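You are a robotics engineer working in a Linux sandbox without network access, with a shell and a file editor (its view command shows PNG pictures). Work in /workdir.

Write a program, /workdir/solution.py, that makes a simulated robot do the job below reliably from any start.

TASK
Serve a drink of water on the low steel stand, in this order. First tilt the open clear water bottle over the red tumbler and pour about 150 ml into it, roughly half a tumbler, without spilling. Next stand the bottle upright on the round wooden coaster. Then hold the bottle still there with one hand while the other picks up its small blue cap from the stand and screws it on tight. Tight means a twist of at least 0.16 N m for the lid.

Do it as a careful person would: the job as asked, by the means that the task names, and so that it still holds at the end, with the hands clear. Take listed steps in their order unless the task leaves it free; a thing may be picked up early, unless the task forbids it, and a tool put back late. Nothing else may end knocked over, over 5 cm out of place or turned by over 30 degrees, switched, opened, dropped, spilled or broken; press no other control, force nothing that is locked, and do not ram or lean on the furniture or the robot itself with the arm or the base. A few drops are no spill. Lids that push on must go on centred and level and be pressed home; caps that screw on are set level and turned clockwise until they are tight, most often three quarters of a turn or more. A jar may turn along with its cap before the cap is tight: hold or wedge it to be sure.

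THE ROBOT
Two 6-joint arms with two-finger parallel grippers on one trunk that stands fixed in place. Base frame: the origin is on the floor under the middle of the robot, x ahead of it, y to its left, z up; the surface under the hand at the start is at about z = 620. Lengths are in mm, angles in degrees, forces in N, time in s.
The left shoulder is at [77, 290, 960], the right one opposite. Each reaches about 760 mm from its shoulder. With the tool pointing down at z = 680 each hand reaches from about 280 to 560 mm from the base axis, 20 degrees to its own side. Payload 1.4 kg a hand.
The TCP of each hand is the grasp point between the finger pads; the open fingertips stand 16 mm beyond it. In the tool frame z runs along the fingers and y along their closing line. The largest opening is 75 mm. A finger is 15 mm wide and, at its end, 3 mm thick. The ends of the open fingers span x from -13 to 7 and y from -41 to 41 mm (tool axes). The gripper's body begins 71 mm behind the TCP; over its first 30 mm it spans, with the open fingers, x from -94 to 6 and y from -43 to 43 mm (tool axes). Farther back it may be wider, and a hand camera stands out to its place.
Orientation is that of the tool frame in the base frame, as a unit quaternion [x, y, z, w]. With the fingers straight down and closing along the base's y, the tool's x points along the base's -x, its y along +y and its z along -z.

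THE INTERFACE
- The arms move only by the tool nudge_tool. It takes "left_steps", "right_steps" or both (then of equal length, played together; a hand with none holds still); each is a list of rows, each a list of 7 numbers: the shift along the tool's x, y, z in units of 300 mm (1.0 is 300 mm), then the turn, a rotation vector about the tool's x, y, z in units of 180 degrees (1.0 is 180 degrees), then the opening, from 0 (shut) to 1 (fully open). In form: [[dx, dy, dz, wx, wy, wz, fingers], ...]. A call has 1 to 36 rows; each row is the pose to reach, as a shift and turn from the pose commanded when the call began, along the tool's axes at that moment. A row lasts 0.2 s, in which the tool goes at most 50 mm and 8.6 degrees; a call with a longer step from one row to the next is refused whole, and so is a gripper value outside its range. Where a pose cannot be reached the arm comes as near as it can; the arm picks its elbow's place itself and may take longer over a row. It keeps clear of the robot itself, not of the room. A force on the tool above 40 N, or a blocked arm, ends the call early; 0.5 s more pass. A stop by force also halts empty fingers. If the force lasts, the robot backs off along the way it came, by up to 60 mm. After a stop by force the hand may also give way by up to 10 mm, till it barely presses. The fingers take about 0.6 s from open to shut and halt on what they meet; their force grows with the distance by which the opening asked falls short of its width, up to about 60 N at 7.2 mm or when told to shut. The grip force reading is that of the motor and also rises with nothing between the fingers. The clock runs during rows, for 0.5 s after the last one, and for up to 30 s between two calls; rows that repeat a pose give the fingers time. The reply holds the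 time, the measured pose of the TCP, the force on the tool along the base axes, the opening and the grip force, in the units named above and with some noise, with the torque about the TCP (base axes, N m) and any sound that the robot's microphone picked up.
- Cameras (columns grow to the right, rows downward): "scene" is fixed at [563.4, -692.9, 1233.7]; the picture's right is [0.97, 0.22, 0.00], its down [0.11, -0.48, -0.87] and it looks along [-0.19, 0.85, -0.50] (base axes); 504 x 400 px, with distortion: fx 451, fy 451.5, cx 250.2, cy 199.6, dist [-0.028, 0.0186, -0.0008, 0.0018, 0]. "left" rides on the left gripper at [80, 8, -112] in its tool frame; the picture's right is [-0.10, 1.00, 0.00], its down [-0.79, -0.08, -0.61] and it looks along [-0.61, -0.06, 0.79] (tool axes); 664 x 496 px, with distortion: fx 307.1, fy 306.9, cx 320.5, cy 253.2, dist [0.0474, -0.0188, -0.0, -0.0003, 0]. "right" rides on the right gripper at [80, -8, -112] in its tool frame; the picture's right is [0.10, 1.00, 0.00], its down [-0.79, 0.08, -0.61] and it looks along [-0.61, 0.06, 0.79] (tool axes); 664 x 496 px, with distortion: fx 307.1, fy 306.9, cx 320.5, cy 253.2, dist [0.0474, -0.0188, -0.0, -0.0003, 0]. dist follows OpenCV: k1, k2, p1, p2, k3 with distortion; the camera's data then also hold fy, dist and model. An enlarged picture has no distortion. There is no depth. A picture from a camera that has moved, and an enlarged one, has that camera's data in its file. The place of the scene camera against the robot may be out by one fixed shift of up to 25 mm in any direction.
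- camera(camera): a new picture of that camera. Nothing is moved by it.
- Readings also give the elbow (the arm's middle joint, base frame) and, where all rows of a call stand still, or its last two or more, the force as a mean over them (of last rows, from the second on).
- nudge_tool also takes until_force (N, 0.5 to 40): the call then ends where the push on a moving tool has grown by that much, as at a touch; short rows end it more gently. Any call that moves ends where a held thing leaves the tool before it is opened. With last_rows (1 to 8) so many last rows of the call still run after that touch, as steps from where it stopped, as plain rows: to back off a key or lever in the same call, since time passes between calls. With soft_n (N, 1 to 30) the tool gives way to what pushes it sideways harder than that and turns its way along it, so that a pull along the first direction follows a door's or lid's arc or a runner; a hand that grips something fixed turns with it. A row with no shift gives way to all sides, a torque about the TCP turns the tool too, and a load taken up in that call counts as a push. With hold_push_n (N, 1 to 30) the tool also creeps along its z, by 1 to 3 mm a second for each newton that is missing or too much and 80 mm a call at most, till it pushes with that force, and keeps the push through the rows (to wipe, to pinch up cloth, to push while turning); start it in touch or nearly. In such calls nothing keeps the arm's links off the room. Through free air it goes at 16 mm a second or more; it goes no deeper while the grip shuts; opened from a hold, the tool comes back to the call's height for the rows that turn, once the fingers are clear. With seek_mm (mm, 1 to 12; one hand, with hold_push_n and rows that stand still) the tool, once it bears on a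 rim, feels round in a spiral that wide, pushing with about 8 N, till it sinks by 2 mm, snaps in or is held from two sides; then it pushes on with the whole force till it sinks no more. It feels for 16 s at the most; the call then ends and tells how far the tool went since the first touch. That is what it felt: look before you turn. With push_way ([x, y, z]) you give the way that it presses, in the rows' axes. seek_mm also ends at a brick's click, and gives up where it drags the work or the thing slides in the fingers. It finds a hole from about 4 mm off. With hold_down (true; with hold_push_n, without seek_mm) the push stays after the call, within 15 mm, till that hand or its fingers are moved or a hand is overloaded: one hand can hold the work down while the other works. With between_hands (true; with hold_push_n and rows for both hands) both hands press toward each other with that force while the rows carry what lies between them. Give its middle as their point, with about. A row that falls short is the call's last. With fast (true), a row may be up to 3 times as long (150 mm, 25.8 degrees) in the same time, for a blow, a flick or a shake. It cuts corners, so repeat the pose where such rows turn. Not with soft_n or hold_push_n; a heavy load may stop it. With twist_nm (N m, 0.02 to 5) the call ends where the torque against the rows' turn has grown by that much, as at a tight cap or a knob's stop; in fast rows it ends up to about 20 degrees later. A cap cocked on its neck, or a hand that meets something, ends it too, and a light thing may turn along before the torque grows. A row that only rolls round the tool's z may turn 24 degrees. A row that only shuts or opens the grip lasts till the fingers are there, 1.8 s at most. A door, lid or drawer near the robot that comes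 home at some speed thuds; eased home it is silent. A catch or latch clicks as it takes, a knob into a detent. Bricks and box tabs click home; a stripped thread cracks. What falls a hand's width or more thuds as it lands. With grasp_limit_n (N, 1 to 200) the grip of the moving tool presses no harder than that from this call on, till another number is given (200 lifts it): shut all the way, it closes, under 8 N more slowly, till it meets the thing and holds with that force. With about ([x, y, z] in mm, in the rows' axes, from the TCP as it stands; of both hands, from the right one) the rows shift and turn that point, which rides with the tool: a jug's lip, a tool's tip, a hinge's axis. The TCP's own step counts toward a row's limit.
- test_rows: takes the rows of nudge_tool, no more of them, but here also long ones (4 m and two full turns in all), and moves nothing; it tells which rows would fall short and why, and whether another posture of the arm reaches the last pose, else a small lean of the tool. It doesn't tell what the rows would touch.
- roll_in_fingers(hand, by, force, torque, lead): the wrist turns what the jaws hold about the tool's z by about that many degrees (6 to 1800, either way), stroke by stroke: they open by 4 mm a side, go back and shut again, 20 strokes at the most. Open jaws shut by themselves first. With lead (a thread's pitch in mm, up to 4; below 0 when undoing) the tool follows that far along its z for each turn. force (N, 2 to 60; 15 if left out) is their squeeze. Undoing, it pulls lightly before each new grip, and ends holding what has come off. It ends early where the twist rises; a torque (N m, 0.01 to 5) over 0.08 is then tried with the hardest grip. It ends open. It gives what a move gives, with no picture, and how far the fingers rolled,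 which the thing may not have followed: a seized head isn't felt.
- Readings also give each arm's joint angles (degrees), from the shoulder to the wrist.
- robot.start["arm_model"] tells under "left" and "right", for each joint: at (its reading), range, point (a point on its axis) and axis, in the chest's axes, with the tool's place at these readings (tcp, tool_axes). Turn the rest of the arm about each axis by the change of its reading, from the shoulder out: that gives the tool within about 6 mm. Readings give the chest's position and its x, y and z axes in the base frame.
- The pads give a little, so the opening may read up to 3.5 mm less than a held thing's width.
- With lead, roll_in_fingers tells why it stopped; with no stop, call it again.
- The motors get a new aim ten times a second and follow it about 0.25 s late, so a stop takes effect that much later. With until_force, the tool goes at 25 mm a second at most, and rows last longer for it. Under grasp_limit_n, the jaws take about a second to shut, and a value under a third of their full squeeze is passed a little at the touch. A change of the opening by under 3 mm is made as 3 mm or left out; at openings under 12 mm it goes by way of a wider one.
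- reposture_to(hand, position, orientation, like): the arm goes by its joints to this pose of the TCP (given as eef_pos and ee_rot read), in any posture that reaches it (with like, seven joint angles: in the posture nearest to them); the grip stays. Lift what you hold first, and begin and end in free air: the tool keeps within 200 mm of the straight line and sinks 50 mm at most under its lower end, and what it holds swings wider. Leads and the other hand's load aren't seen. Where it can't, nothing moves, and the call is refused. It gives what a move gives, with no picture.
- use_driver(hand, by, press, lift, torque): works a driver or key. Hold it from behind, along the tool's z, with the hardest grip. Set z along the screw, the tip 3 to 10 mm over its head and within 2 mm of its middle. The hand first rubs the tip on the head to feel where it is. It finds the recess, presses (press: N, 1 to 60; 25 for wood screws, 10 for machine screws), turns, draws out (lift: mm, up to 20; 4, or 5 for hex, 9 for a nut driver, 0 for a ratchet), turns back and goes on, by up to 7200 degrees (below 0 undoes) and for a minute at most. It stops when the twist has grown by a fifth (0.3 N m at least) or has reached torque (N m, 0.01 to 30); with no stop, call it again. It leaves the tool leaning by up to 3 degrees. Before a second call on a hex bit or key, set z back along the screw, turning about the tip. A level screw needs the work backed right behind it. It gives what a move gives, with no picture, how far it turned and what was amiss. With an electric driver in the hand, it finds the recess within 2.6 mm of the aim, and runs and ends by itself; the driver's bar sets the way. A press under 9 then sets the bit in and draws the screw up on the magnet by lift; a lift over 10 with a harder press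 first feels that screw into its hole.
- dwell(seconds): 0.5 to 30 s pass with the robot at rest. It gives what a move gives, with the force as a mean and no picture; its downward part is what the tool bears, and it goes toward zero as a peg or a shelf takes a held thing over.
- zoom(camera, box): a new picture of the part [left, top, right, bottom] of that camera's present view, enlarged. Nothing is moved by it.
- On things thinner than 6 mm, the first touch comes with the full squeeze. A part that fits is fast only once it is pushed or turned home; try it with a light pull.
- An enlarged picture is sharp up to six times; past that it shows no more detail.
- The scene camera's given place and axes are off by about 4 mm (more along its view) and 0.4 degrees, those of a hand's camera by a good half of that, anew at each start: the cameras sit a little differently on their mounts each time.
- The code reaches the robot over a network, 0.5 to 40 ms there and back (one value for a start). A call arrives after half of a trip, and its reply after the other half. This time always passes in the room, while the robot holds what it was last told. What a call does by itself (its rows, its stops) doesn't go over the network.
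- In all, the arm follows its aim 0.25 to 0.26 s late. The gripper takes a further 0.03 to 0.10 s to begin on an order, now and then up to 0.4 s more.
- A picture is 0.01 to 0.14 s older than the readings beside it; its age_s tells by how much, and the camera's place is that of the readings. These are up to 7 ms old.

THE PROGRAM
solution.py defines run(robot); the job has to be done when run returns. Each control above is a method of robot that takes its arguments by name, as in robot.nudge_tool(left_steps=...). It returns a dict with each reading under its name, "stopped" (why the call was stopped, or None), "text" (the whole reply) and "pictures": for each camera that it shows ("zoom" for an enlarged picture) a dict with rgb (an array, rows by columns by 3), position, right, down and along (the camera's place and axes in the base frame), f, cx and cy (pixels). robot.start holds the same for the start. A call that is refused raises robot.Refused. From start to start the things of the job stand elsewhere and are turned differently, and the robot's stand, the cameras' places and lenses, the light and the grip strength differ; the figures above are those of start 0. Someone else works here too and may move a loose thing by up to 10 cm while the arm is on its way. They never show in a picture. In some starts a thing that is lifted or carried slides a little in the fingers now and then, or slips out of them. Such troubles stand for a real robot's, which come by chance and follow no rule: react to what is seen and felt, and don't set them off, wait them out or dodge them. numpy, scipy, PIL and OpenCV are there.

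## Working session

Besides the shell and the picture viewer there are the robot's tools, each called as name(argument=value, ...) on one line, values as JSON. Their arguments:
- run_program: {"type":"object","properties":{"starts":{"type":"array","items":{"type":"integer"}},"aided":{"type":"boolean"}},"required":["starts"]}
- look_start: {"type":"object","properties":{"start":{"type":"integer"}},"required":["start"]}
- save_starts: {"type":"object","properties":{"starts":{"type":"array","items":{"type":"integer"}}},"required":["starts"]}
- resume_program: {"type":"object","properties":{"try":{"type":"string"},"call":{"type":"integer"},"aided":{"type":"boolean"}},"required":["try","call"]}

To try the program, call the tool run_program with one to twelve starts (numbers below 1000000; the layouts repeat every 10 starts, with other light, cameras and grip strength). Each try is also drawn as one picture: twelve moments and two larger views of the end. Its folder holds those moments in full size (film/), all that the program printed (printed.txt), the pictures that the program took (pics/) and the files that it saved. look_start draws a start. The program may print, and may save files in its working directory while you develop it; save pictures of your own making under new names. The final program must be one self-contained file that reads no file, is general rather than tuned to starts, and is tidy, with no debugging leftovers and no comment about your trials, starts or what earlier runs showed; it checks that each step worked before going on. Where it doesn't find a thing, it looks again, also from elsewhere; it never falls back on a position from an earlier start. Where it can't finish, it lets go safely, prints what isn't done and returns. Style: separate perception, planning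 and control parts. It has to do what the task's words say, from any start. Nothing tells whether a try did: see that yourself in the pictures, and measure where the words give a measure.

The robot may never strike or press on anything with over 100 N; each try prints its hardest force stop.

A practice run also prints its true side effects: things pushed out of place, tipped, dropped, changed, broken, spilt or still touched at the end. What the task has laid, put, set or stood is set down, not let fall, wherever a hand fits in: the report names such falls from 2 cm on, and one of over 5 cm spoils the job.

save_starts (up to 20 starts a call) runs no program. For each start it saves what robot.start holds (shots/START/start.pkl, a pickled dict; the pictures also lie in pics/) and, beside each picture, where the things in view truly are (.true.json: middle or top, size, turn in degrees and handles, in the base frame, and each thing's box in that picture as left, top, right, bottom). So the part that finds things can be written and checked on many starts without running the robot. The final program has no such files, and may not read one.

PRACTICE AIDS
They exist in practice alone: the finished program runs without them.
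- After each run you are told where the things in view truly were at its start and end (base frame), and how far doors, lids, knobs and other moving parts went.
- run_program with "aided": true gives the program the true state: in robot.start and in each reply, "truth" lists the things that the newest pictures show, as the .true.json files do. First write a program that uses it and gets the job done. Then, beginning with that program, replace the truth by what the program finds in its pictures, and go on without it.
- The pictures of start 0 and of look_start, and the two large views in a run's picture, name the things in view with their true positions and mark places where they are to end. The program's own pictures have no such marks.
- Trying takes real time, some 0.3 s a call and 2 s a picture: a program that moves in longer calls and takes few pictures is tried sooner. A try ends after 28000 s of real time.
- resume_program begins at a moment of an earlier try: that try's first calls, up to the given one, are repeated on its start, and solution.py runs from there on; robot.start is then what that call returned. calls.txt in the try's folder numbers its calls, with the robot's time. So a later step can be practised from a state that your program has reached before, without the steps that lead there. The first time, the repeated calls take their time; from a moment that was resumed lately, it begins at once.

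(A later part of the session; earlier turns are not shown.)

```bash
cd /workdir && cat src/b_perception.py src/c_gauge.py
```

```text
# ======================================================================================
# Perception
# ======================================================================================

# Every thing is round, and is known by coloured parts made of circles (radius, height). A part's outline
# is its whole "hull", the hull's "wall" without the top, the near half of a "ring", its two "sides", the near
# "lower" or "upper" edge of a band, or a "far" rim. Its colour shows at each of the insets (mm inside the
# outline) and not at the outset, and drops across the outline by at least contrast.
Part = namedtuple("Part", "kind colour circles insets outset contrast")
CAP = [(15.75, 0.3), (15.5, 11.2), (14.5, 12.8)]
RING = [(15.2, 196.2), (15.3, 199.9)]
SHAPES = {
    "tumbler": [Part("lower", "red", [(27.8, -0.5)], [3.0], 3.0, 0.1),
                Part("far", "red", [(35.4, TUMBLER_HEIGHT)], [3.0], 3.0, 0.1),
                Part("sides", "red", [(26.6, 12.0), (32.6, 105.0)], [4.0], 4.0, 0.06)],
    "coaster": [Part("hull", "wood", [(47.6, 0.0), (47.7, 4.5)], [7.0], 7.0, 0.06)],
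    "cap": [Part("hull", "blue", CAP, [2.4], 2.5, 0.08)],
    "bottle": [Part("ring", "blue", RING, [1.2], 2.5, 0.05),
               Part("lower", "blue", [(32.3, 62.2)], [1.2], 2.5, 0.05),
               Part("upper", "blue", [(32.2, 111.1)], [1.2], 2.5, 0.05)],
}
# From close by, where only a thin gap parts the cap from the ring on the bottle's neck.
AT_NECK = {"cap": [Part("wall", "blue", CAP, [1.3], 0.8, 0.06)],
           "bottle": [Part("ring", "blue", RING, [1.3], 0.8, 0.05)]}
# The stronger and the weaker channel of a colour, and the contrasts at which it begins and is sure.
COLOURS = {"blue": (2, 1, 0.035, 0.125), "red": (0, 1, 0.08, 0.23), "wood": (1, 2, 0.06, 0.14)}
# Enlarged pictures that show a thing well: the height on its axis and half the size of each.
CLOSE_UPS = {"tumbler": [(57, 75)], "coaster": [(2, 55)], "cap": [(6, 25)], "bottle": [(85, 45), (200, 25)]}

Offset = namedtuple("Offset", "nearer aside up")


class View:
    """A picture from a hand's camera."""

    BORDER = 220

    def __init__(self, picture, side, tool_reading):
        self.side = side
        self.image = cv2.GaussianBlur(picture["rgb"].astype(np.float32), (0, 0), 0.6)
        self.size = np.array(self.image.shape[1::-1])
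        self.focal = np.array([picture["f"], picture.get("fy", picture["f"])], float)
        self.centre = np.array([picture["cx"], picture["cy"]]) - 0.5
        self.distortion = picture.get("dist", np.zeros(5))
        axes = Rotation.from_matrix(np.transpose([picture["right"], picture["down"], picture["along"]]))
        self.mount = invert(tool_reading) @ frame(picture["position"], axes.as_rotvec(degrees=True))
        self.contrast, self.likeness = {}, {}
        for colour, (strong, weak, _, _) in COLOURS.items():
            a, b = self.image[..., strong], self.image[..., weak]
            self.contrast[colour] = (a - b) / (a + b + 16)
        for colour, (_, _, begins, sure) in COLOURS.items():
            self.rate(colour, begins, sure)

    def rate(self, colour, begins, sure):
        """Give each pixel a likeness to the colour, from 0 to 1 between these two contrasts."""
        level = self.contrast[colour] - (colour == "red") * np.maximum(self.contrast["wood"], 0)
        level = level - np.median(level[::8, ::8]).clip(-0.08, 0.08)
        self.likeness[colour] = np.pad(np.interp(level, (begins, sure), (0, 1)).astype(np.float32), self.BORDER)

    def project(self, pose, points):
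        """Pixels of points of a thing that has this pose in the camera's frame."""
        x, y, z = np.moveaxis(transform(pose, points), -1, 0)
        x, y = x / np.maximum(z, 1), y / np.maximum(z, 1)
        r2 = np.minimum(x * x + y * y, 3)
        k1, k2, p1, p2, k3 = self.distortion
        gain = 1 + r2 * (k1 + r2 * (k2 + r2 * k3))
        return self.centre + self.focal * np.stack([x * gain + 2 * p1 * x * y + p2 * (r2 + 2 * x * x),
                                                    y * gain + 2 * p2 * x * y + p1 * (r2 + 2 * y * y)], -1)

    def scale(self, pose, height):
        """Pixels to the mm at this height on a thing's axis."""
        return self.focal[0] / max(50, transform(pose, [(0, 0, height)])[0, 2])

    def shows(self, pose, part, spare=0):
        """Whether a part is in the picture, and not seen from too far below."""
        middle = np.array([(0, 0, np.mean(part.circles, 0)[1])])
        pixel, to_eye = self.project(pose, middle)[0], unit(origin(invert(pose)) - middle[0])
        inside = np.all((pixel > -spare) & (pixel < self.size + spare))
        return inside and transform(pose, middle)[0, 2] > 50 and to_eye[2] > -0.62

    @staticmethod
    def sample(layer, pixels):
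        """A layer's values at a table of pixels; NaN outside the picture."""
        pixels = pixels.astype(np.float32)
        return cv2.remap(layer, pixels[..., 0], pixels[..., 1], cv2.INTER_LINEAR,
                         borderMode=cv2.BORDER_CONSTANT, borderValue=[np.nan] * 4)


def outline(view, pose, part, count):
    """Points on a part's outline: in the thing's frame, as pixels, and their outward normals."""
    eye = origin(invert(pose))
    radius, height = part.circles[0]
    near_half = np.degrees(np.arccos(min(1, radius / length(eye[:2]))))
    if part.kind in ("hull", "wall", "ring"):
        corners = np.vstack([circle(r, z, bearing(eye) + np.arange(0, 360, 5)) for r, z in part.circles])
        flat = view.project(pose, corners)
        hull = cv2.convexHull(flat.astype(np.float32), returnPoints=False)[:, 0]
        hull = np.append(hull, hull[0])
        way = np.append(0, np.cumsum(length(np.diff(flat[hull], axis=0)) + 1e-9))
        at = (np.arange(count) + 0.5) / count * way[-1]
        points = np.stack([np.interp(at, way, corners[hull, k]) for k in range(3)], -1)
        onward = corners[hull[np.searchsorted(way, at)]]
        outside = 2 * points - corners.mean(0)
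        if part.kind != "hull":
            kept = points[:, :2] @ unit(eye[:2]) > -7 if part.kind == "ring" else points[:, 2] < part.circles[1][1]
            points, onward, outside = points[kept], onward[kept], outside[kept]
    elif part.kind == "sides":
        radii, heights = np.linspace(*part.circles, count // 4).T
        points = np.vstack([circle(radii, heights, bearing(eye) + k * near_half) for k in (-1, 1)])
        onward, outside = points * (1.002, 1.002, 1) + (0, 0, 1), points * (1.1, 1.1, 1)
    else:
        middle, half = (180, 80) if part.kind == "far" else (0, 0.93 * near_half)
        angles = bearing(eye) + middle + np.linspace(-half, half, count // 2)
        points, onward = circle(radius, height, angles), circle(radius, height, angles + 0.5)
        outside = points + (0, 0, -1 if part.kind == "lower" else 1)
    pixels = view.project(pose, points)
    normals = unit((view.project(pose, onward) - pixels)[:, ::-1] * (1, -1))
    return points, pixels, normals * np.sign((normals * (view.project(pose, outside) - pixels)).sum(1))[:, None]


def match(view, pose, parts, reach):
    """Slide the outline of a thing's parts over the picture, up to about reach mm.

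    Gives a score up to 1 and, for each part found, a point of the thing and the pixel it lies at.
    """
    scale = view.scale(pose, parts[-1].circles[0][1])
    window = int(np.clip(reach * scale, 10, 100))
    side = 2 * window + 1
    responses, middles = [], []
    for part in parts:
        points, pixels, normals = outline(view, pose, part, 32)
        part_scale = view.scale(pose, part.circles[0][1])
        steps = np.append(2 + part.outset * part_scale, -np.multiply(part.insets, part_scale))
        likeness = view.likeness[part.colour]
        corners = np.rint(pixels[:, None] + steps[:, None] * normals[:, None]).astype(int) + view.BORDER - window
        usable = np.all((corners >= 0) & (corners < np.array(likeness.shape[::-1]) - side), axis=(1, 2))
        response = np.zeros((side, side), np.float32)
        for probes in corners[usable]:
            outside, *inside = (likeness[y:y + side, x:x + side] for x, y in probes)
            response += (1 - outside) * reduce(np.multiply, inside)
        responses.append(response / max(len(points), 1))
        middles.append(points.mean(0))
    play = int(np.ceil(7 * scale)) if len(parts) > 1 else 0
    kernel = np.ones((2 * play + 1, 2 * play + 1), np.uint8)
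    total = np.mean([cv2.dilate(response, kernel) + 0.1 * response for response in responses], 0) / 1.1
    best = np.array(cv2.minMaxLoc(total)[3])
    low, high = np.maximum(best - play, 0), best + play + 1
    marks = []
    for response, middle in zip(responses, middles):
        _, peak, _, where = cv2.minMaxLoc(response[low[1]:high[1], low[0]:high[0]])
        if peak > 0.2:
            marks.append((middle, view.project(pose, [middle])[0] + low + where - window))
    return (float(total.max()) if marks else 0.0), marks


def find_edges(view, pose, part, reach):
    """Where the part's colour ends, within reach pixels of its outline.

    Gives the points that have such an edge, its pixels and normals, and their share of the outline.
    """
    points, pixels, normals = outline(view, pose, part, 48)
    steps = np.arange(-reach - 2, reach + 2.01, 0.5)
    rays = pixels[:, None] + steps[:, None] * normals[:, None]
    along = (normals[:, ::-1] * (-1, 1))[:, None]
    profile = np.mean([view.sample(view.contrast[part.colour], rays + k * along) for k in (-1, 0, 1)], 0)
    wide = np.nan_to_num(profile[:, :-6] - profile[:, 6:])
    fine = np.nan_to_num(profile[:, 2:-4] - profile[:, 4:-2])
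    steps, rows = steps[3:-3], np.arange(len(points))
    best = np.argmax((fine * np.exp(-0.5 * (steps / (1.2 * reach)) ** 2))[:, 1:-1], 1) + 1
    before, peak, after = (fine[rows, best + k] for k in (-1, 0, 1))
    offset = steps[best] + 0.5 * np.clip(0.5 * (before - after) / np.minimum(before - 2 * peak + after, -1e-6), -1, 1)
    sharp = (np.maximum(wide[rows, best], 2 * peak) > part.contrast) & (peak >= before) & (peak >= after)
    return points[sharp], (pixels + offset[:, None] * normals)[sharp], normals[sharp], sharp.mean()


class Scene:
    """One Gaussian estimate of where the things are and of how far each hand is off its reading.

    A hand has a shift (base axes) and a turn (tool axes). A thing has a shift and a lean from its
    anchor, a pose in the base frame or, while it is carried, in the frame of the hand that holds it.
    """

    HAND_SPREAD = np.array([5.0, 5.0, 5.0, 3.0, 3.0, 3.0])
    STANDING = np.array([40.0, 40.0, 0.2, 0.1, 0.1])
    IN_FINGERS = np.array([2.0, 2.0, 4.0, 2.5, 2.5])

    def __init__(self, hands):
        self.hands = hands
        self.slot = {side: np.arange(6) + 6 * i for i, side in enumerate(SIDES)}
        self.slot.update({name: np.arange(5) + 12 + 5 * i for i, name in enumerate(THINGS)})
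        self.mean = np.zeros(32)
        self.cov = np.diag(np.concatenate([self.HAND_SPREAD] * 2 + [self.STANDING] * 4) ** 2)
        self.anchor, self.holder = {}, {}
        self.last_joints = {side: hand.joints for side, hand in hands.items()}

    def tool(self, side):
        """The hand's true pose."""
        error = self.mean[self.slot[side]]
        return frame(error[:3]) @ self.hands[side].pose @ frame((0, 0, 0), error[3:])

    def reading(self, side, pose):
        """What the motors read when the hand truly has this pose."""
        error = self.mean[self.slot[side]]
        return frame(-error[:3]) @ pose @ frame((0, 0, 0), -error[3:])

    def local(self, name):
        """A thing's pose in the hand that carries it, or else in the base frame."""
        offset = self.mean[self.slot[name]]
        return self.anchor[name] @ frame(offset[:3], (*offset[3:], 0))

    def pose(self, name):
        return self.tool(self.holder[name]) @ self.local(name) if name in self.holder else self.local(name)

    def foot(self, name):
        return origin(self.pose(name))

    def camera(self, view):
        return self.tool(view.side) @ view.mount

    def in_view(self, view, name):
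        return invert(self.camera(view)) @ self.pose(name)

    def standing(self):
        return [name for name in self.anchor if name not in self.holder]

    def carried(self, side):
        return next((name for name, holder in self.holder.items() if holder == side), None)

    def put(self, name, anchor, spread=STANDING, holder=None):
        """Begin a thing's estimate anew."""
        slot = self.slot[name]
        self.anchor[name] = anchor
        self.holder.pop(name, None)
        if holder:
            self.holder[name] = holder
        self.mean[slot] = self.cov[slot, :] = self.cov[:, slot] = 0
        self.loosen(name, spread)

    def save(self):
        return self.mean.copy(), self.cov.copy(), dict(self.anchor)

    def restore(self, saved):
        self.mean, self.cov, self.anchor = saved

    def attach(self, name, side):
        """From now on the thing rides in this hand, its x axis the way the hand came."""
        tool = self.tool(side)
        upright = shift(*self.foot(name)) @ spin(2, bearing(tool[:3, 2]))
        self.put(name, invert(tool) @ upright, self.IN_FINGERS, side)

    def stand(self, name, height, doubt):
        """From now on the thing stands at this height, within about doubt mm of where it is."""
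        self.put(name, shift(*self.foot(name)[:2], height), (doubt, doubt, *self.STANDING[2:]))

    @contextmanager
    def without(self, name):
        """For planning what comes after this thing has been taken or put away."""
        anchor, holder = self.anchor, self.holder
        self.anchor, self.holder = ({key: value for key, value in table.items() if key != name}
                                    for table in (anchor, holder))
        try:
            yield
        finally:
            self.anchor, self.holder = anchor, holder

    def loosen(self, name, spread):
        self.cov[self.slot[name], self.slot[name]] += np.square(spread)

    def allow_for_motion(self):
        """A hand's error changes with its posture: the farther it has gone, the less is known."""
        for side, hand in self.hands.items():
            moved = length(hand.joints - self.last_joints[side])
            self.last_joints[side] = hand.joints
            kept, slot = np.exp(-moved / 200), self.slot[side][:3]
            self.mean[slot] *= kept
            self.cov[slot, :] *= kept
            self.cov[:, slot] *= kept
            offset = self.HAND_SPREAD[:3] * np.sqrt(1 - kept ** 2) + 0.2
            turn = 0.08 + min(0.015 * moved, 1.2) * (2.2 if self.carried(side) == "bottle" else 1)
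            self.loosen(side, np.append(offset, [turn] * 3))

    def linearise(self, misfit, names):
        """A misfit's value and its derivatives by the estimate of these hands and things."""
        value = misfit()
        slopes = np.zeros((len(value), len(self.mean)))
        names = set(names) | {self.holder[name] for name in names if name in self.holder}
        for i in np.concatenate([self.slot[name] for name in names]):
            self.mean[i] += 0.01
            slopes[:, i] = (misfit() - value) / 0.01
            self.mean[i] -= 0.01
        return value, slopes

    def surprise(self, misfit, names):
        """By how many standard deviations a sighting is off what is expected."""
        value, slopes = self.linearise(misfit, names)
        return np.sqrt(value @ np.linalg.solve(slopes @ self.cov @ slopes.T + np.eye(len(value)), value))

    def fuse(self, misfit, names, prior=None, robust=False):
        """Fit the estimate to a sighting, starting from a prior (mean and covariance)."""
        mean, cov = prior or (self.mean.copy(), self.cov)
        known = np.linalg.inv(cov)
        for _ in range(3):
            value, slopes = self.linearise(misfit, names)
            weighted = slopes.T * (0.3 / (1 + value ** 2) if robust else 1)
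            self.cov = np.linalg.inv(known + weighted @ slopes)
            self.mean -= self.cov @ (weighted @ value + known @ (self.mean - mean))


class Eyes:
    """Takes pictures with the hands' cameras and keeps the scene up to date."""

    PLAUSIBLE = 0.2     # the score that confirms a thing where it is expected
    CONVINCING = {"tumbler": 0.6, "coaster": 0.75, "cap": 0.8, "bottle": 0.5}   # and anywhere else

    def __init__(self, robot, scene):
        self.robot, self.scene = robot, scene
        self.wide = {}

    def picture(self, side):
        self.wide[side] = View(self.robot.camera(camera=side)["pictures"][side], side, self.scene.hands[side].pose)
        return self.wide[side]

    def close_up(self, side, place, height, half):
        """An enlarged picture round a point on the axis of a place, where there is one to be had."""
        view = self.wide[side]
        pose = invert(self.scene.camera(view)) @ place
        pixel = view.project(pose, [(0, 0, height)])[0]
        extent = view.size / view.size[1] * max(half * view.scale(pose, height), view.size[1] / 12)
        if extent[1] > 0.4 * view.size[1] or np.any((pixel < 0) | (pixel > view.size)):
            return None
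        pixel = np.clip(pixel, extent, view.size - extent)
        box = [int(edge) for edge in (*(pixel - extent), *(pixel + extent))]
        return View(self.robot.zoom(camera=side, box=box)["pictures"]["zoom"], side, self.scene.hands[side].pose)

    def look(self, side, closely=(), names=THINGS, anywhere=()):
        """Look once for these things, for some closely or all over the stand; gives the names of those seen."""
        scene = self.scene
        scene.allow_for_motion()
        if scene.carried(side) in names:
            scene.loosen(scene.carried(side), scene.IN_FINGERS)
        view = self.picture(side)
        return {name for name in names if self.locate(view, name, name in closely, name in anywhere)}

    def look_at_neck(self):
        """Fit the cap and the ring on the bottle's neck in an enlarged picture from the right; None if it fails."""
        scene = self.scene
        scene.allow_for_motion()
        view, before = self.close_up("right", scene.pose("cap"), -10, 42), scene.save()
        if view and self.fit_neck(view):
            return self.cap_offset(origin(scene.camera(view)))
        scene.restore(before)
        return None

    def fit_neck(self, view):
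        """Both are of one blue: the cap is told from the ring by its thickness."""
        scene = self.scene
        view.rate("blue", *np.percentile(view.contrast["blue"], 97) * np.array([0.3, 0.6]))
        blue, thick = view.likeness["blue"], int(6.5 * view.scale(scene.in_view(view, "cap"), 0)) | 1
        cap = cv2.morphologyEx(blue, cv2.MORPH_OPEN, cv2.getStructuringElement(cv2.MORPH_ELLIPSE, (thick, thick)))
        for name, likeness, spread in (("bottle", blue - cap, (5, 5, 3, 0.2, 0.2)), ("cap", cap, (5, 3, 3, 1, 1))):
            view.likeness["blue"] = likeness
            scene.loosen(name, spread)
            score, marks = match(view, scene.in_view(view, name), AT_NECK[name], 17)
            if score < 0.6:
                return False
            scene.fuse(self.mark_misfit(view, name, marks, 0.3), (view.side, name))
            self.refine([view], name, AT_NECK, (2, 2, 1.2, 0.7))
        return True

    def cap_offset(self, eye):
        """The cap's near edge against the mouth's. Aside and up are as they appear, and so free of depth errors."""
        cap, foot = self.scene.pose("cap"), self.scene.foot("bottle")
        edge = transform(cap, [circle(*CAP[0], bearing(transform(invert(cap), [eye])[0]))])[0]
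        mouth = shift(*foot) @ spin(2, bearing(eye - foot)) @ shift(CAP[0][0], 0, MOUTH)
        eye, edge = transform(invert(mouth), [eye, edge])
        return Offset(edge[0], *(eye + (edge - eye) * eye[0] / (eye[0] - edge[0]))[1:])

    def locate(self, view, name, closely, anywhere):
        """Fit a thing where it is expected or, failing that, wherever it is found."""
        scene = self.scene
        for find, least in ((self.confirm, 0.15), (partial(self.search, anywhere=anywhere), 0.3)):
            before = scene.save()
            views = find(view, name)
            if views and closely:
                views += filter(None, [self.close_up(view.side, scene.pose(name), *aim) for aim in CLOSE_UPS[name]])
            if views and self.refine(views, name) >= least:
                if name not in scene.holder:
                    doubt = 0.3 + 0.005 * length(origin(scene.in_view(view, name)))
                    scene.loosen(name, (doubt, doubt, 0, 0, 0))
                return True
            scene.restore(before)
        return False

    def mark_misfit(self, view, name, marks, within=2.5):
        points, pixels = map(np.array, zip(*marks))
        noise = 1 + within * view.scale(self.scene.in_view(view, name), points[0, 2])
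        return lambda: (view.project(self.scene.in_view(view, name), points) - pixels).ravel() / noise

    def confirm(self, view, name):
        """Find a thing near where it is thought to be; gives the pictures that show it."""
        scene = self.scene
        if name not in scene.anchor:
            return []
        pose = scene.in_view(view, name)
        parts = [part for part in SHAPES[name] if view.shows(pose, part)]
        score, marks = match(view, pose, parts, 40) if parts else (0, [])
        if score < self.PLAUSIBLE:
            return []
        misfit, involved = self.mark_misfit(view, name, marks), (view.side, name)
        if scene.surprise(misfit, involved) > 4:
            if scene.carried(view.side) != name or score < 0.35:
                return []
            scene.loosen(name, 4 * scene.IN_FINGERS)
        scene.fuse(misfit, involved)
        return [view]

    def search(self, view, name, anywhere):
        """Find a standing thing round its old place, or anywhere on the stand."""
        scene = self.scene
        if name in scene.holder or not (anywhere or name in scene.anchor):
            return []
        height = TABLE if anywhere else scene.foot(name)[2]
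        places = shift(*grid(np.arange(330, 850, 55), np.arange(-350, 450, 55), [height]))
        if not anywhere:
            places = places[length(origin(places) - scene.foot(name)) < 150]
        score, place, marks = self.best_place(view, name, places)
        if name == "bottle" and anywhere and score > self.PLAUSIBLE:
            view = self.close_up(view.side, place, 120, 140) or view
            score, place, marks = self.best_place(view, name, places)
        if score < self.CONVINCING[name]:
            return []
        scene.put(name, place)
        scene.fuse(self.mark_misfit(view, name, marks), (view.side, name))
        return [view]

    def best_place(self, view, name, places):
        to_camera = invert(self.scene.camera(view))
        places = [place for place in places if view.shows(to_camera @ place, SHAPES[name][-1], 30)]
        rough = sorted((self.slide(view, name, place) for place in places), key=lambda found: -found[0])
        better = [self.slide(view, name, place) for score, place, _ in rough[:6] if score > self.PLAUSIBLE]
        better = [found for found in better if not self.behind_bottle(view, name, found[1])]
        return max(better, key=lambda found: found[0], default=(0, None, None))

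    def slide(self, view, name, place):
        """Match a thing round a place on the stand; gives the score, the better place and the marks."""
        to_camera = invert(self.scene.camera(view))
        score, marks = match(view, to_camera @ place, SHAPES[name], 35)
        if marks:
            points, pixels = map(np.array, zip(*marks))
            here, ahead, aside = view.project(to_camera @ shift([0, 1, 0], [0, 0, 1]) @ place, points).reshape(3, -1)
            step = np.linalg.lstsq(np.transpose([ahead - here, aside - here]), pixels.ravel() - here, rcond=None)[0]
            place = shift(*np.clip(step, -80, 80)) @ place
        return score, place, marks

    def behind_bottle(self, view, name, place):
        """Whether what looks like the cap at this place may be the blue of the bottle."""
        if name != "cap" or "bottle" not in self.scene.anchor:
            return False
        eye = origin(self.scene.camera(view))
        axis = transform(self.scene.pose("bottle"), circle(0, np.linspace(50, 205, 12), 0))
        return length(np.cross(axis - eye, unit(origin(place) - eye))).min() < 38

    def refine(self, views, name, shapes=SHAPES, reaches=(12, 6, 2.5, 1.2)):
        """Fit a thing's outline to the edges in these pictures; gives the share of it that fitted."""
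        scene = self.scene
        prior = scene.mean.copy(), scene.cov

        def misfit():
            pose = scene.in_view(views[0], name)
            return np.concatenate([((view.project(pose, points) - pixels) * normals).sum(1)
                                   for view, points, pixels, normals in edges])

        for reach in reaches:
            pose, edges, shares = scene.in_view(views[0], name), [], []
            for view, part in product(views, shapes[name]):
                if view.shows(pose, part, 20):
                    pixel_reach = max(1.5, reach * max(0.7, view.scale(pose, part.circles[0][1])))
                    points, pixels, normals, share = find_edges(view, pose, part, pixel_reach)
                    shares.append(share)
                    if len(points) >= 5:
                        edges.append((view, points, pixels, normals / max(0.5, 0.25 * pixel_reach)))
            if not edges:
                return 0.0
            scene.fuse(misfit, (views[0].side, name), prior, robust=True)
        return np.mean(shares)


class Gauge:
    """Reads the water in the tumbler through its wall, against a picture of it empty."""

    HEIGHTS = np.arange(6.0, 104.0, 0.25)
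    SECTORS = 10

    def __init__(self, eyes, side):
        self.eyes, self.side = eyes, side
        self.empty = self.wall()

    @staticmethod
    def inner_radius(height):
        return np.interp(height, (6.5, TUMBLER_HEIGHT), (26.5, 33.6))

    @classmethod
    def volume(cls, level):
        """Millilitres in the tumbler up to this height over the stand."""
        low, high = cls.inner_radius(6.5), cls.inner_radius(level)
        return np.pi / 3 * (level - 6.5) * (low * low + low * high + high * high) / 1000

    def wall(self):
        """The near wall unrolled: log brightness by height, sector, and red or green."""
        scene = self.eyes.scene
        view = self.eyes.close_up(self.side, scene.pose("tumbler"), 57, 70) or self.eyes.picture(self.side)
        pose = scene.in_view(view, "tumbler")
        angles = bearing(origin(invert(pose))) + np.linspace(-62, 62, 14 * self.SECTORS)
        heights = self.HEIGHTS[:, None]
        wall = view.sample(view.image, view.project(pose, circle(self.inner_radius(heights), heights, angles)))
        wall = np.log(np.nan_to_num(wall[..., :2]) + 8).reshape(len(heights), self.SECTORS, -1, 2).mean(2)
        return wall - np.median(wall, axis=(0, 1))

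    def read(self):
        """Whether any water shows, and the millilitres if its level is clear (else None)."""
        wall = self.wall()
        bottom = self.HEIGHTS < 26
        wet = np.abs(wall - self.empty)[bottom, :, 0].mean() > 0.03
        slopes = [np.gradient(cv2.GaussianBlur(w, (1, 0), 0, sigmaY=1.5), axis=0) for w in (wall, self.empty)]
        noise = np.median(np.abs(slopes[0]), axis=(0, 1)) + 1e-5
        now, before = (cv2.GaussianBlur(np.square(s / noise).sum(-1), (1, 0), 0, sigmaY=3) for s in slopes)
        line = np.sort(np.log((now + 6) / (before + 6)), axis=1)[:, 1:-2].mean(1)
        line[bottom] = 0
        best = np.argmax(line)
        rival = line[np.abs(self.HEIGHTS - self.HEIGHTS[best]) > 4].max()
        clear = wet and line[best] > 0.5 and line[best] > rival + 0.2
        return wet, (self.volume(self.HEIGHTS[best]) if clear else None)
```

```bash
cd /workdir && cat src/d_planning.py src/e_control.py dev/hook.py
```

```text
# ======================================================================================
# Planning
# ======================================================================================

CARRY_HEIGHT = TABLE + 60       # of the bottle's foot, over the stand's raised rim
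STROKE = 50.0                   # one turn of the wrist on the cap
AZIMUTHS = np.arange(-150.0, 151.0, 7.5)


def bottle_grip(pitch, height):
    """The tool round the bottle, in the bottle's frame (x is the way the hand comes)."""
    return shift(x=-3, z=height) @ aimed(pitch)


def bottle_approach(grip):
    """The poses by which the open hand comes round the bottle."""
    return np.array([shift(x=-85, z=190) @ aimed(38), shift(x=-58, z=128) @ aimed(27), grip @ shift(z=-25), grip])


def cap_grip(pitch):
    """The tool round the cap with its fingertips on the stand, in the cap's frame."""
    return shift(x=-4, z=16) @ aimed(pitch)


def pouring(tumbler, direction, twist, tilt):
    """The bottle tilted toward direction, its lip coming over the tumbler's middle before any water can."""
    t = np.radians(tilt)
    lip = np.maximum(TABLE + TUMBLER_HEIGHT + 32, CARRY_HEIGHT - 2 + BOTTLE_HEIGHT * np.cos(t) + 20 * np.sin(t))
    short = np.interp(tilt, (0, 40), (95, 0))
    return (shift(tumbler[0], tumbler[1], lip) @ spin(2, direction) @ shift(x=-short) @ spin(1, tilt)
            @ shift(x=-12, z=-BOTTLE_HEIGHT) @ spin(2, twist))


def kept_in_bottle(tilt):
    """The millilitres that stay below the lip at this tilt."""
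    heights = np.arange(2.5, BOTTLE_HEIGHT)
    radii = np.interp(heights, (135, 190), (31.5, 11.0))
    surface = np.clip(((BOTTLE_HEIGHT - heights) / np.tan(np.radians(np.asarray(tilt)[..., None])) - 9) / radii, -1, 1)
    return (radii ** 2 * (np.pi - np.arccos(surface) + surface * np.sqrt(1 - surface ** 2))).sum(-1) / 1000


def tilt_that_keeps(millilitres):
    tilts = np.arange(100.0, 40.0, -0.5)
    return float(np.interp(millilitres, kept_in_bottle(tilts), tilts))


class Planner:
    """Chooses poses and routes by their slack: the room left to things, the stand and the arms' limits."""

    AMPLE = 30.0
    RIM = TABLE + 43
    LINKS = 6
    # Spheres (x, y, z, radius) in the tool frame; a finger's y counts from its pad.
    FINGER = np.array([(-3, 3, 8, 8), (-8, 3, -15, 9), (-22, 2, -42, 12), (-55, 0, -58, 11)], float)
    GRIPPER = np.array([(x, y, z, 11) for x in (-85, -58, -30, -3) for y in (-34, 0, 34) for z in (-80, -96)]
                       + [(-44, 0, -120, 36), (-44, 0, -150, 36), (10, 0, -130, 10), (45, 0, -122, 10),
                          (82, 0, -116, 19)], float)
    # Upright cylinders (radius, height) that cover each thing.
    BULK = {"coaster": [(48, 5)], "tumbler": [(36, TUMBLER_HEIGHT)], "cap": [(16, 13)],
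            "bottle": [(32, 145), (25, 175), (17, BOTTLE_HEIGHT)]}
    SKIN = {"cap": circle(14, 2, np.arange(0, 360, 90)),
            "bottle": np.vstack([circle(r, z, np.arange(0, 360, 36)) for r, z in
                                 [(31, 2), (31, 45), (31, 90), (31, 135), (22, 165), (16, 195), (12, 211)]])}

    def __init__(self, scene):
        self.scene = scene
        self.places = [(445, 245, TABLE)]

    def note_places(self):
        """Wherever a thing has stood, the stand's top is free."""
        self.places += [self.scene.foot(name) for name in self.scene.standing()]

    def spheres(self, side, poses, width=None):
        """An arm at these true tool poses: sphere centres (fingers first), radii, and the room in its joints."""
        hand, carried = self.scene.hands[side], self.scene.carried(side)
        joints = hand.arm.inverse(self.scene.reading(side, poses))
        finger = self.FINGER + (0, (width or hand.width) / 2, 0, 0)
        parts = [finger, finger * (1, -1, 1, 1), self.GRIPPER]
        if carried:
            skin = transform(self.scene.local(carried), self.SKIN[carried])
            parts.append(np.column_stack([skin, np.full(len(skin), 2)]))
        parts = np.vstack(parts)
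        elbow, wrist, centre, _ = map(origin, hand.arm.links(joints))
        links = np.stack([elbow + k * (wrist - elbow) for k in np.linspace(0, 1, self.LINKS - 1)] + [centre], -2)
        centres = np.concatenate([transform(poses, parts[:, :3]), links], -2)
        room = np.minimum(2.5 * (hand.arm.margin(joints) - 2), 1.5 * (hand.arm.spare_reach(joints) - 2))
        return centres, np.append(parts[:, 3], [40] * self.LINKS), room

    def occupied(self, side, poses=None):
        """The spheres of an arm where it is, or at all these poses, as rows of centre and radius."""
        centres, radii, _ = self.spheres(side, self.scene.tool(side)[None] if poses is None else poses)
        return np.column_stack([centres.reshape(-1, 3), np.tile(radii, len(centres))])

    @staticmethod
    def gap(points, spheres):
        """The distance from each point to the nearest of these spheres."""
        sizes = np.ceil(spheres[:, 3] / 14)
        gaps = [cKDTree(group[:, :3]).query(points, distance_upper_bound=170)[0] - group[:, 3].max()
                for group in (spheres[sizes == size] for size in np.unique(sizes))]
        return np.min(gaps, 0)

    def gap_to_thing(self, points, name):
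        offset = points - self.scene.foot(name)
        out = length(offset[..., :2])
        return np.min([np.maximum(out - r, offset[..., 2] - h) for r, h in self.BULK[name]], 0)

    def gaps_to_furniture(self, points):
        """To the top, to a raised rim that may lie anywhere beyond the things, and to a rack on the left."""
        x, y, z = np.moveaxis(points, -1, 0)
        front, left = np.min(self.places, 0)[0] - 55, np.max(self.places, 0)[1] + 45
        return z - TABLE, np.maximum(z - self.RIM, np.minimum(x - front, left - y)), np.maximum(375 - x, left + 55 - y)

    def slack(self, side, poses, touching=(), other=None, apart=5.0, width=None):
        """The room at each pose, in about mm, on each of several counts (last axis).

        The fingers may touch the things named. The other arm counts as the spheres given, or where it is.
        """
        centres, radii, in_joints = self.spheres(side, poses, width)
        fingers = 1000 * (np.arange(len(radii)) < 2 * len(self.FINGER))
        top, rim, rack = (gap - radii for gap in self.gaps_to_furniture(centres))
        if other is None:
            other = self.occupied(SIDES[1 - SIDES.index(side)])
        free = np.full_like(top, np.inf)
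        counts = [2 * top + fingers * ("cap" in touching), 2 * rim, rack,
                  self.gap(centres, other) - radii - apart if len(other) else free]
        counts += [self.gap_to_thing(centres, name) - radii + fingers * (name in touching)
                   if name in self.scene.standing() else free for name in THINGS]
        off_trunk = (centres[..., 0] - radii)[..., :-self.LINKS] - 130
        return np.stack([count.min(-1) for count in counts + [off_trunk]] + [in_joints], -1)

    def tightness(self, slack):
        """How far the room falls short of ample, on all counts together."""
        return length(np.maximum(self.AMPLE - slack, 0)) + 100 * (slack.min(-1) < 0)

    def choose(self, slack, dislike, what):
        """The index of the best option."""
        cost = self.tightness(slack) + dislike
        best = np.unravel_index(np.argmin(cost), cost.shape)
        if slack[best].min() < 0:
            raise Trouble(f"there is no room to {what}")
        return best

    def route(self, side, goal):
        """Tool poses to pass in straight moves, ending at the goal."""
        start = self.scene.tool(side)
        at_ends = self.slack(side, np.array([start, goal]))

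        def judge(vias):
            stops = [start, *vias, goal]
            legs = [length(origin(b) - origin(a)) + 2 * length(turn_between(a, b)) for a, b in zip(stops, stops[1:])]
            poses = np.vstack([blend(a, b, np.linspace(0, 1, 2 + int(leg / 20)))
                               for a, b, leg in zip(stops, stops[1:], legs)])
            slack = self.slack(side, poses)
            for end, slack_there in zip((start, goal), at_ends):
                near = length(origin(poses) - origin(end)) < 50
                slack[near] += np.maximum(10 - slack_there, 0)
            slack = slack.min(0)
            return self.tightness(slack), sum(legs), slack.min(), vias

        options = [judge([])]
        if options[0][0] > self.tightness(np.maximum(at_ends.min(0), 10)) + 2:
            offsets = [(0, 0, 0), (0, 0, 70), (0, 0, 150), (0, 0, 250), (-70, 0, 50), (-60, 0, 160),
                       (-30, 90 * self.scene.hands[side].arm.sign, 90), (70, 0, 80)]
            options += [judge([shift(*a) @ start, shift(*b) @ goal]) for a, b in product(offsets, repeat=2)]
            options += [judge([shift(*offset) @ blend(start, goal, [0.5])[0]])
                        for offset in product((-140, -70, 0, 70, 140), (-120, -60, 0, 60, 120), (0, 80, 180))]
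        _, _, least, vias = min(options, key=lambda option: 30 * option[0] + option[1])
        if least < 0:
            raise Trouble(f"the {side} hand has no free way")
        return [*vias, goal]

    def way_out(self, side):
        """A pose that takes the open fingers back and up, clear of what is between them."""
        tool = self.scene.tool(side)
        heights, pitches = grid((30, 10, 55), (0, 10, 20, 30))
        poses = shift(*origin(tool)) @ spin(2, bearing(tool[:3, 2])) @ shift(x=-65, z=heights)
        poses = poses @ spin(1, pitches) @ spin(2, -bearing(tool[:3, 2])) @ shift(*-origin(tool)) @ tool
        return poses[np.argmin(self.tightness(self.slack(side, poses, THINGS)) + 0.1 * pitches)]

    def bottle_stages(self):
        """The left hand's poses on its way round the bottle, from the bottle's foot."""
        stages, foot = bottle_approach(bottle_grip(20, 107)), self.scene.foot("bottle")
        slack = self.slack("left", shift(*foot) @ spin(2, AZIMUTHS[:, None]) @ stages, ["bottle"]).min(-2)
        radial = bearing(foot - self.scene.hands["left"].arm.base)
        best = self.choose(slack, 0.03 * np.abs(AZIMUTHS - radial + 30), "grasp the bottle")
        return spin(2, AZIMUTHS[best]) @ stages

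    def pour(self):
        """The direction to pour in, the bottle's twist from it, and the tool poses that this sweeps."""
        directions, twists = grid(np.arange(-180.0, 180.0, 10), np.arange(-90.0, 91.0, 10))
        bottle = pouring(self.scene.foot("tumbler"), directions[:, None], twists[:, None],
                         np.array([0.0, 20, 40, 55, 68, 80, 92]))
        poses = bottle @ invert(self.scene.local("bottle"))
        slack = self.slack("left", poses, other=[]).min(-2)
        best = self.choose(slack, 0.03 * np.abs(directions + 70) + 0.1 * np.abs(np.abs(twists) - 55), "pour")
        return directions[best], twists[best], poses[best]

    def viewpoint(self, name, heights, elevations, left_poses):
        """A pose from which the right camera sees these heights over a thing, past the left arm."""
        foot = self.scene.foot(name)
        azimuths, distances, slopes = grid(np.arange(-30.0, 131.0, 10), (280, 330, 390, 460), elevations)
        eyes = shift(*foot) @ shift(z=heights[0]) @ spin(2, azimuths) @ spin(1, slopes) @ shift(x=-distances)
        poses = eyes @ aimed(25) @ shift(x=-80, z=112)
        left = self.occupied("left", left_poses)
        slack = self.slack("right", poses, other=np.vstack([left, self.occupied("left")]), apart=35)
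        targets = foot + circle(0, np.array(heights, float), 0)
        to_eye = unit(origin(eyes)[:, None] - targets)
        sight = targets[:, None] + to_eye[:, :, None] * np.arange(50, 280, 15)[:, None]
        clear = np.minimum(self.gap(sight, self.occupied("left", left_poses[-2:])), self.gaps_to_furniture(sight)[1])
        for other in set(self.scene.standing()) - {name}:
            clear = np.minimum(clear, self.gap_to_thing(sight, other))
        hidden = np.maximum(0, 20 - clear.min(-1)).sum(-1)
        end_on = np.maximum(0, np.abs(to_eye[:, 0] @ (left_poses[-1] @ self.scene.local("bottle"))[:3, 2]) - 0.6)
        dislike = hidden + 60 * end_on + 0.02 * distances + 0.3 * np.abs(slopes - elevations[0])
        return poses[self.choose(slack, dislike, f"watch the {name}")]

    def standing_on(self, place):
        """The azimuth at which the left hand sets the bottle down here, and a hold that leaves the neck free."""
        grips = np.array([bottle_grip(pitch, height) for pitch, height in [(12, 116), (16, 110), (20, 107)]])
        bottle = shift(*place) @ spin(2, AZIMUTHS)
        carrying = shift(z=CARRY_HEIGHT - place[2]) @ bottle @ invert(self.scene.local("bottle"))
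        arriving = self.slack("left", carrying, other=[])
        holds = bottle[:, None, None] @ (shift(x=[0, -65], z=[0, 30]) @ grips[:, None])
        with self.scene.without("bottle"):
            slack = np.minimum(arriving[:, None], self.slack("left", holds, other=[]).min(-2))
            dislike = 0.05 * np.abs(AZIMUTHS[:, None] + 75) + (0, 2, 6)
            order = np.argsort(self.tightness(slack) + dislike, axis=None)
            on_neck = np.full(dislike.shape, 200.0)
            for i, j in zip(*np.unravel_index(order[:24], dislike.shape)):
                left = self.occupied("left", holds[i, j, :1])
                on_neck[i, j] = min(self.tightness(self.screwing(place, cap_grip(pitch), left)).min() for pitch in (43, 52))
        i, j = self.choose(slack, dislike + on_neck, "set the bottle down")
        return AZIMUTHS[i], grips[j]

    def screwing(self, foot, grip, left=None):
        """The slack of a stroke on the bottle's neck with this grip on the cap, for each azimuth it begins at."""
        cap = spin(2, AZIMUTHS[:, None] - (0, 0, STROKE / 2, STROKE)) @ shift(z=BOTTLE_HEIGHT + np.array([25, -8, -8, -8]))
        with self.scene.without("cap"):
            return self.slack("right", shift(*foot) @ cap @ grip, ["bottle"], left, width=40).min(-2)

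    def cap_stages(self):
        """The right hand's poses on its way down to just above the cap, at a pitch that also suits the screwing."""
        pitches = np.array([50.0, 55, 45, 60, 41, 37])
        stages = np.array([[shift(x=-50, z=110) @ aimed(pitch + 12), shift(z=32) @ cap_grip(pitch),
                            shift(z=12) @ cap_grip(pitch), cap_grip(pitch)] for pitch in pitches])
        poses = shift(*self.scene.foot("cap")) @ spin(2, AZIMUTHS[:, None, None]) @ stages
        slack = self.slack("right", poses, ["cap"]).min(-2)
        on_neck = np.array([self.tightness(self.screwing(self.scene.foot("bottle"), cap_grip(pitch))).min() for pitch in pitches])
        radial = bearing(self.scene.foot("cap") - self.scene.hands["right"].arm.base)
        dislike = on_neck + 0.03 * np.abs(AZIMUTHS[:, None] - radial) + 0.5 * np.abs(pitches - 50)
        i, j = self.choose(slack, dislike, "pick up the cap")
        return spin(2, AZIMUTHS[i]) @ stages[j, :-1]

    def stroke_start(self, grip):
        """The azimuth at which the right hand begins each stroke on the cap."""
        facing = bearing(self.scene.tool("left")[:3, 2]) + 140 + STROKE / 2
        slack = self.screwing(self.scene.foot("bottle"), grip)
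        return AZIMUTHS[self.choose(slack, 0.05 * np.abs(AZIMUTHS - facing), "screw the cap on")]


# ======================================================================================
# Control
# ======================================================================================

class Hand:
    """One arm's readings, and what has to be added to a joint target so that the soft joints reach it."""

    STIFFNESS = np.array([80.0, 80, 80, 10, 10, 10])    # N m to the radian

    def __init__(self, side, reply):
        self.side, self.arm = side, Arm(side)
        self.read(reply)
        self.command = self.joints
        self.bias = np.zeros(6)
        self.opening = 1.0
        self.lift, self.lift_at = 0.0, np.zeros(3)      # an upward force to exert at a point of the tool

    def read(self, reply):
        joints = np.array(reply[f"{self.side}_joint angles"], float)[[0, 1, 3, 4, 5, 6]]
        slopes = self.arm.jacobian(joints)[:3]
        off = np.array(reply[f"{self.side}_eef_pos"]) - origin(self.arm.forward(joints))
        self.joints = joints + slopes.T @ np.linalg.solve(slopes @ slopes.T + 4 * np.eye(3), off)
        self.pose = self.arm.forward(self.joints)
        self.width = reply[f"{self.side}_grip_width"]
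        self.twist = reply[f"{self.side}_torque"][2]

    def friction(self, joints):
        """By how much each joint stops short of its command; the shoulder's grows with the reach."""
        elbow, _, centre, _ = (length(origin(link)[:2] - self.arm.base[:2]) for link in self.arm.links(joints))
        return np.array([0.2, np.clip(0.09 + 0.001 * (elbow + centre), 0.2, 0.75), 0.28, 0.2, 0.2, 0.2])

    def sag(self, joints):
        if not self.lift:
            return np.zeros(6)
        slopes, force = self.arm.jacobian(joints), np.array([0, 0, self.lift])
        moment = np.cross(self.arm.forward(joints)[:3, :3] @ self.lift_at, force)
        return np.degrees((np.degrees(slopes[:3].T @ force) + slopes[3:].T @ moment) / 1000 / self.STIFFNESS)

    def commands_for(self, path):
        """Commands that lead the joints along a path, and how far the last one leads against friction."""
        band = self.friction(self.joints)
        lead = np.clip(self.command - self.joints - self.bias - self.sag(self.joints), -band, band)
        commands, previous = [], self.joints
        for joints in path:
            band = self.friction(joints)
            lead, previous = np.clip(lead + 4 * (joints - previous), -band, band), joints
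            commands.append(joints + self.bias + lead + self.sag(joints))
        return commands, lead

    def learn(self, start, lead):
        """Update the bias from where a move in free air came to rest."""
        lag, band = self.command - self.joints - self.sag(self.joints), self.friction(self.joints)
        slid = (np.abs(self.joints - start) > 0.15) & (np.abs(lead) > 0.9 * band)
        self.bias = np.where(slid, self.bias + 0.6 * (lag - lead - self.bias),
                             np.clip(self.bias, lag - 1.1 * band, lag + 1.1 * band))


class Motion:
    """Moves the hands to true poses."""

    ROWS, ROW_MM, ROW_DEGREES = 36, 45.0, 7.5

    def __init__(self, robot, scene, planner):
        self.robot, self.scene, self.planner, self.hands = robot, scene, planner, scene.hands

    def call(self, control, **arguments):
        reply = control(**arguments)
        for hand in self.hands.values():
            hand.read(reply)
        return reply

    def wait(self, seconds):
        self.call(self.robot.dwell, seconds=seconds)

    def send(self, side, commands, **options):
        """Play joint commands as rows, with more rows put in where a step is too long."""
        hand, steps = self.hands[side], []
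        for start, end in zip([hand.command, *commands], commands):
            a, b = hand.arm.forward([start, end])
            count = 1 + int(max(length(origin(b) - origin(a)) / self.ROW_MM, length(turn_between(a, b)) / self.ROW_DEGREES))
            steps += list(np.linspace(start, end, count + 1)[1:])
        for batch in np.array_split(steps, -(-len(steps) // self.ROWS)):
            poses = invert(hand.arm.forward(hand.command)) @ hand.arm.forward(batch)
            turns = Rotation.from_matrix(poses[:, :3, :3]).as_rotvec(degrees=True)
            rows = np.column_stack([origin(poses) / 300, turns / 180, np.full(len(batch), hand.opening)])
            reply = self.call(self.robot.nudge_tool, **{f"{side}_steps": rows.tolist()}, **options)
            hand.command = batch[-1]
            if reply["stopped"]:
                hand.command = hand.joints
                raise Trouble(f"the {side} arm was stopped: {reply['stopped']}")

    def follow(self, side, poses, in_contact=False):
        hand = self.hands[side]
        start = hand.joints
        path = hand.arm.inverse(self.scene.reading(side, np.array(poses)))
        if hand.arm.margin(path[-1]) < min(0, hand.arm.margin(start)):
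            raise Trouble(f"a pose is out of the {side} arm's reach")
        commands, lead = hand.commands_for(path)
        self.send(side, commands)
        if in_contact:
            return
        if np.abs(hand.joints - path[-1]).max() > 4:
            self.resynchronise(side)
            raise Trouble(f"the {side} arm did not follow")
        hand.learn(start, lead)

    def resynchronise(self, side):
        """Give the arm an absolute command to stay where it is."""
        hand = self.hands[side]
        hand.command, hand.bias = hand.joints + hand.sag(hand.joints), np.zeros(6)
        pose = hand.arm.forward(hand.command)
        self.call(self.robot.reposture_to, hand=side, position=origin(pose).tolist(),
                  orientation=Rotation.from_matrix(pose[:3, :3]).as_quat().tolist(),
                  like=np.insert(hand.command, 2, 0).tolist())

    def line(self, side, goal, step=25.0, turn=5.0, about=np.eye(4), in_contact=False):
        """A straight move of the tool, or of a frame that rides with it, at up to step mm and turn degrees a row."""
        start = self.scene.tool(side) @ about
        rows = max(length(origin(goal) - origin(start)) / step, length(turn_between(start, goal)) / turn)
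        self.follow(side, blend(start, goal, eased(max(1, int(1.5 * rows + 0.6)))) @ invert(about), in_contact)

    def settle(self, side, goal, within=1.5, tries=3, about=np.eye(4), **pace):
        for _ in range(tries):
            self.line(side, goal, about=about, **pace)
            now = self.scene.tool(side) @ about
            if length(origin(now) - origin(goal)) < within and length(turn_between(now, goal)) < 1:
                break

    def travel(self, side, goal):
        """Go to a pose round whatever is in the way."""
        step = 20 if self.scene.carried(side) == "bottle" else 35
        for pose in self.planner.route(side, goal):
            self.line(side, pose, step)

    def bear(self, side, lift, pose=None):
        """Change the upward force that a hand exerts, by degrees, while it aims at one pose."""
        hand = self.hands[side]
        pose = self.scene.tool(side) if pose is None else pose
        for hand.lift in np.linspace(hand.lift, lift, 2 + int(abs(lift - hand.lift) / 3))[1:]:
            self.follow(side, [pose], in_contact=True)

    def open(self, side, opening=1.0):
        hand = self.hands[side]
        hand.opening = opening
        self.send(side, [hand.command] * 3)

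    def shut(self, side, force):
        hand = self.hands[side]
        hand.opening = 0.0
        self.send(side, [hand.command] * 6, grasp_limit_n=force)


# ---- development hook ----
import traceback
np.set_printoptions(precision=1,suppress=True,linewidth=200)
_LOG=open('log.txt','w'); _J={}
def _f(x):
    if isinstance(x,(float,np.floating)): return '%.2f'%x
    if isinstance(x,list): return '['+' '.join(map(_f,x))+']'
    return str(x)
def note(*a): print('%5.0f'%_J.get('t',0),*map(_f,a),file=_LOG,flush=True)
_NM={'water bottle':'bottle','tumbler':'tumbler','coaster':'coaster','lid':'cap'}
class _Spy:
    def __init__(s,r): s._r=r; s.start=r.start; s.Refused=r.Refused; _J['n']=0; _J['truth']={}
    def __getattr__(s,k):
        f=getattr(s._r,k)
        def g(**kw):
            r=f(**kw); _J['n']+=1; _J['t']=r.get('time_s',_J.get('t',0)); _J['truth'].update({_NM[t['name']]:t for t in r.get('truth',[]) if t['name'] in _NM})
            if r.get('stopped'): note('STOP',k,r['stopped'],'|',r['text'][:300].replace('\n',' '))
            elif k!='camera' and k!='zoom' and ('sound' in r['text'] or 'short' in r['text']): note('TEXT',[l for l in r['text'].split('\n') if 'sound' in l or 'short' in l])
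            return r
        return g
def _wrap(cls,name,after):
    f=getattr(cls,name)
    def g(self,*a,**k):
        r=f(self,*a,**k); after(self,r,*a,**k); return r
    setattr(cls,name,g)
_H={'bottle':106.5,'tumbler':57.5,'coaster':2.2,'cap':6.3}
def _state(sc,names):
    out=[]
    for n in THINGS:
        if n in names and n in sc.anchor:
            c=transform(sc.pose(n),[(0,0,_H[n])])[0]; t=_J['truth'].get(n)
            out.append(n[:3]+(str(np.rint(c-t['centre']).astype(int)) if t else str(np.rint(c).astype(int)))+('%s/%.0f'%(t['tilt'] if t else '',lean(sc.pose(n))) if n in sc.holder else ''))
    return ' '.join(out)
def _look(self,r,side,*a,**k): note('  look#%d'%_J['n'],side[0],_state(self.scene,r),'miss:'+','.join(n[:3] for n in k.get('names',THINGS) if n not in r),self.scene.mean[self.scene.slot[side]])
_wrap(Eyes,'look',_look)
_wrap(Eyes,'look_at_neck',lambda s,r: note('   at neck#%d'%_J['n'],_state(s.scene,['bottle','cap'])) if r else note('  NECK MISSED'))
_G='top rim rack arm coa tum bot cap trunk jt'.split()
_wrap(Planner,'choose',lambda s,b,slack,d,what: note('plan',what,[int(x) for x in b],','.join('%s%.0f'%(g,x) for g,x in zip(_G,slack[b]) if x<20)))
_wrap(Motion,'shut',lambda s,w,side,f: note('shut',side,s.hands[side].width))
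import pickle
def _dump(tag,**d):
    pickle.dump(d,open('%s_%03d.pkl'%(tag,_J['n']),'wb'))
def _lite(v): return dict(side=v.side,rgb=v.rgb,focal=v.focal,centre=v.centre,distortion=v.distortion,mount=v.mount)
_vi=View.__init__
def _vinit(s,p,side,t): _vi(s,p,side,t); s.rgb=p['rgb']; _J['view']=s
View.__init__=_vinit
_fn=Eyes.fit_neck
def _fit_neck(s,view):
    sc=s.scene
    d=dict(view=_lite(view),mean=sc.mean.copy(),cov=sc.cov.copy(),anchor=dict(sc.anchor),holder=dict(sc.holder),poses={k:h.pose for k,h in sc.hands.items()},truth=dict(_J['truth']))
    r=_fn(s,view); _dump('neck',ok=r,**d); return r
Eyes.fit_neck=_fit_neck
_wrap(Gauge,'wall',lambda s,r: _dump('wall',view=_lite(_J['view']),pose=s.eyes.scene.in_view(_J['view'],'tumbler'),tilt=lean(s.eyes.scene.pose('bottle')),t=_J['t']))
def run(robot):
    try: Job(_Spy(robot)).run(); note('END')
    except Exception as e: note(traceback.format_exc()); print('FAILED',repr(e))
```

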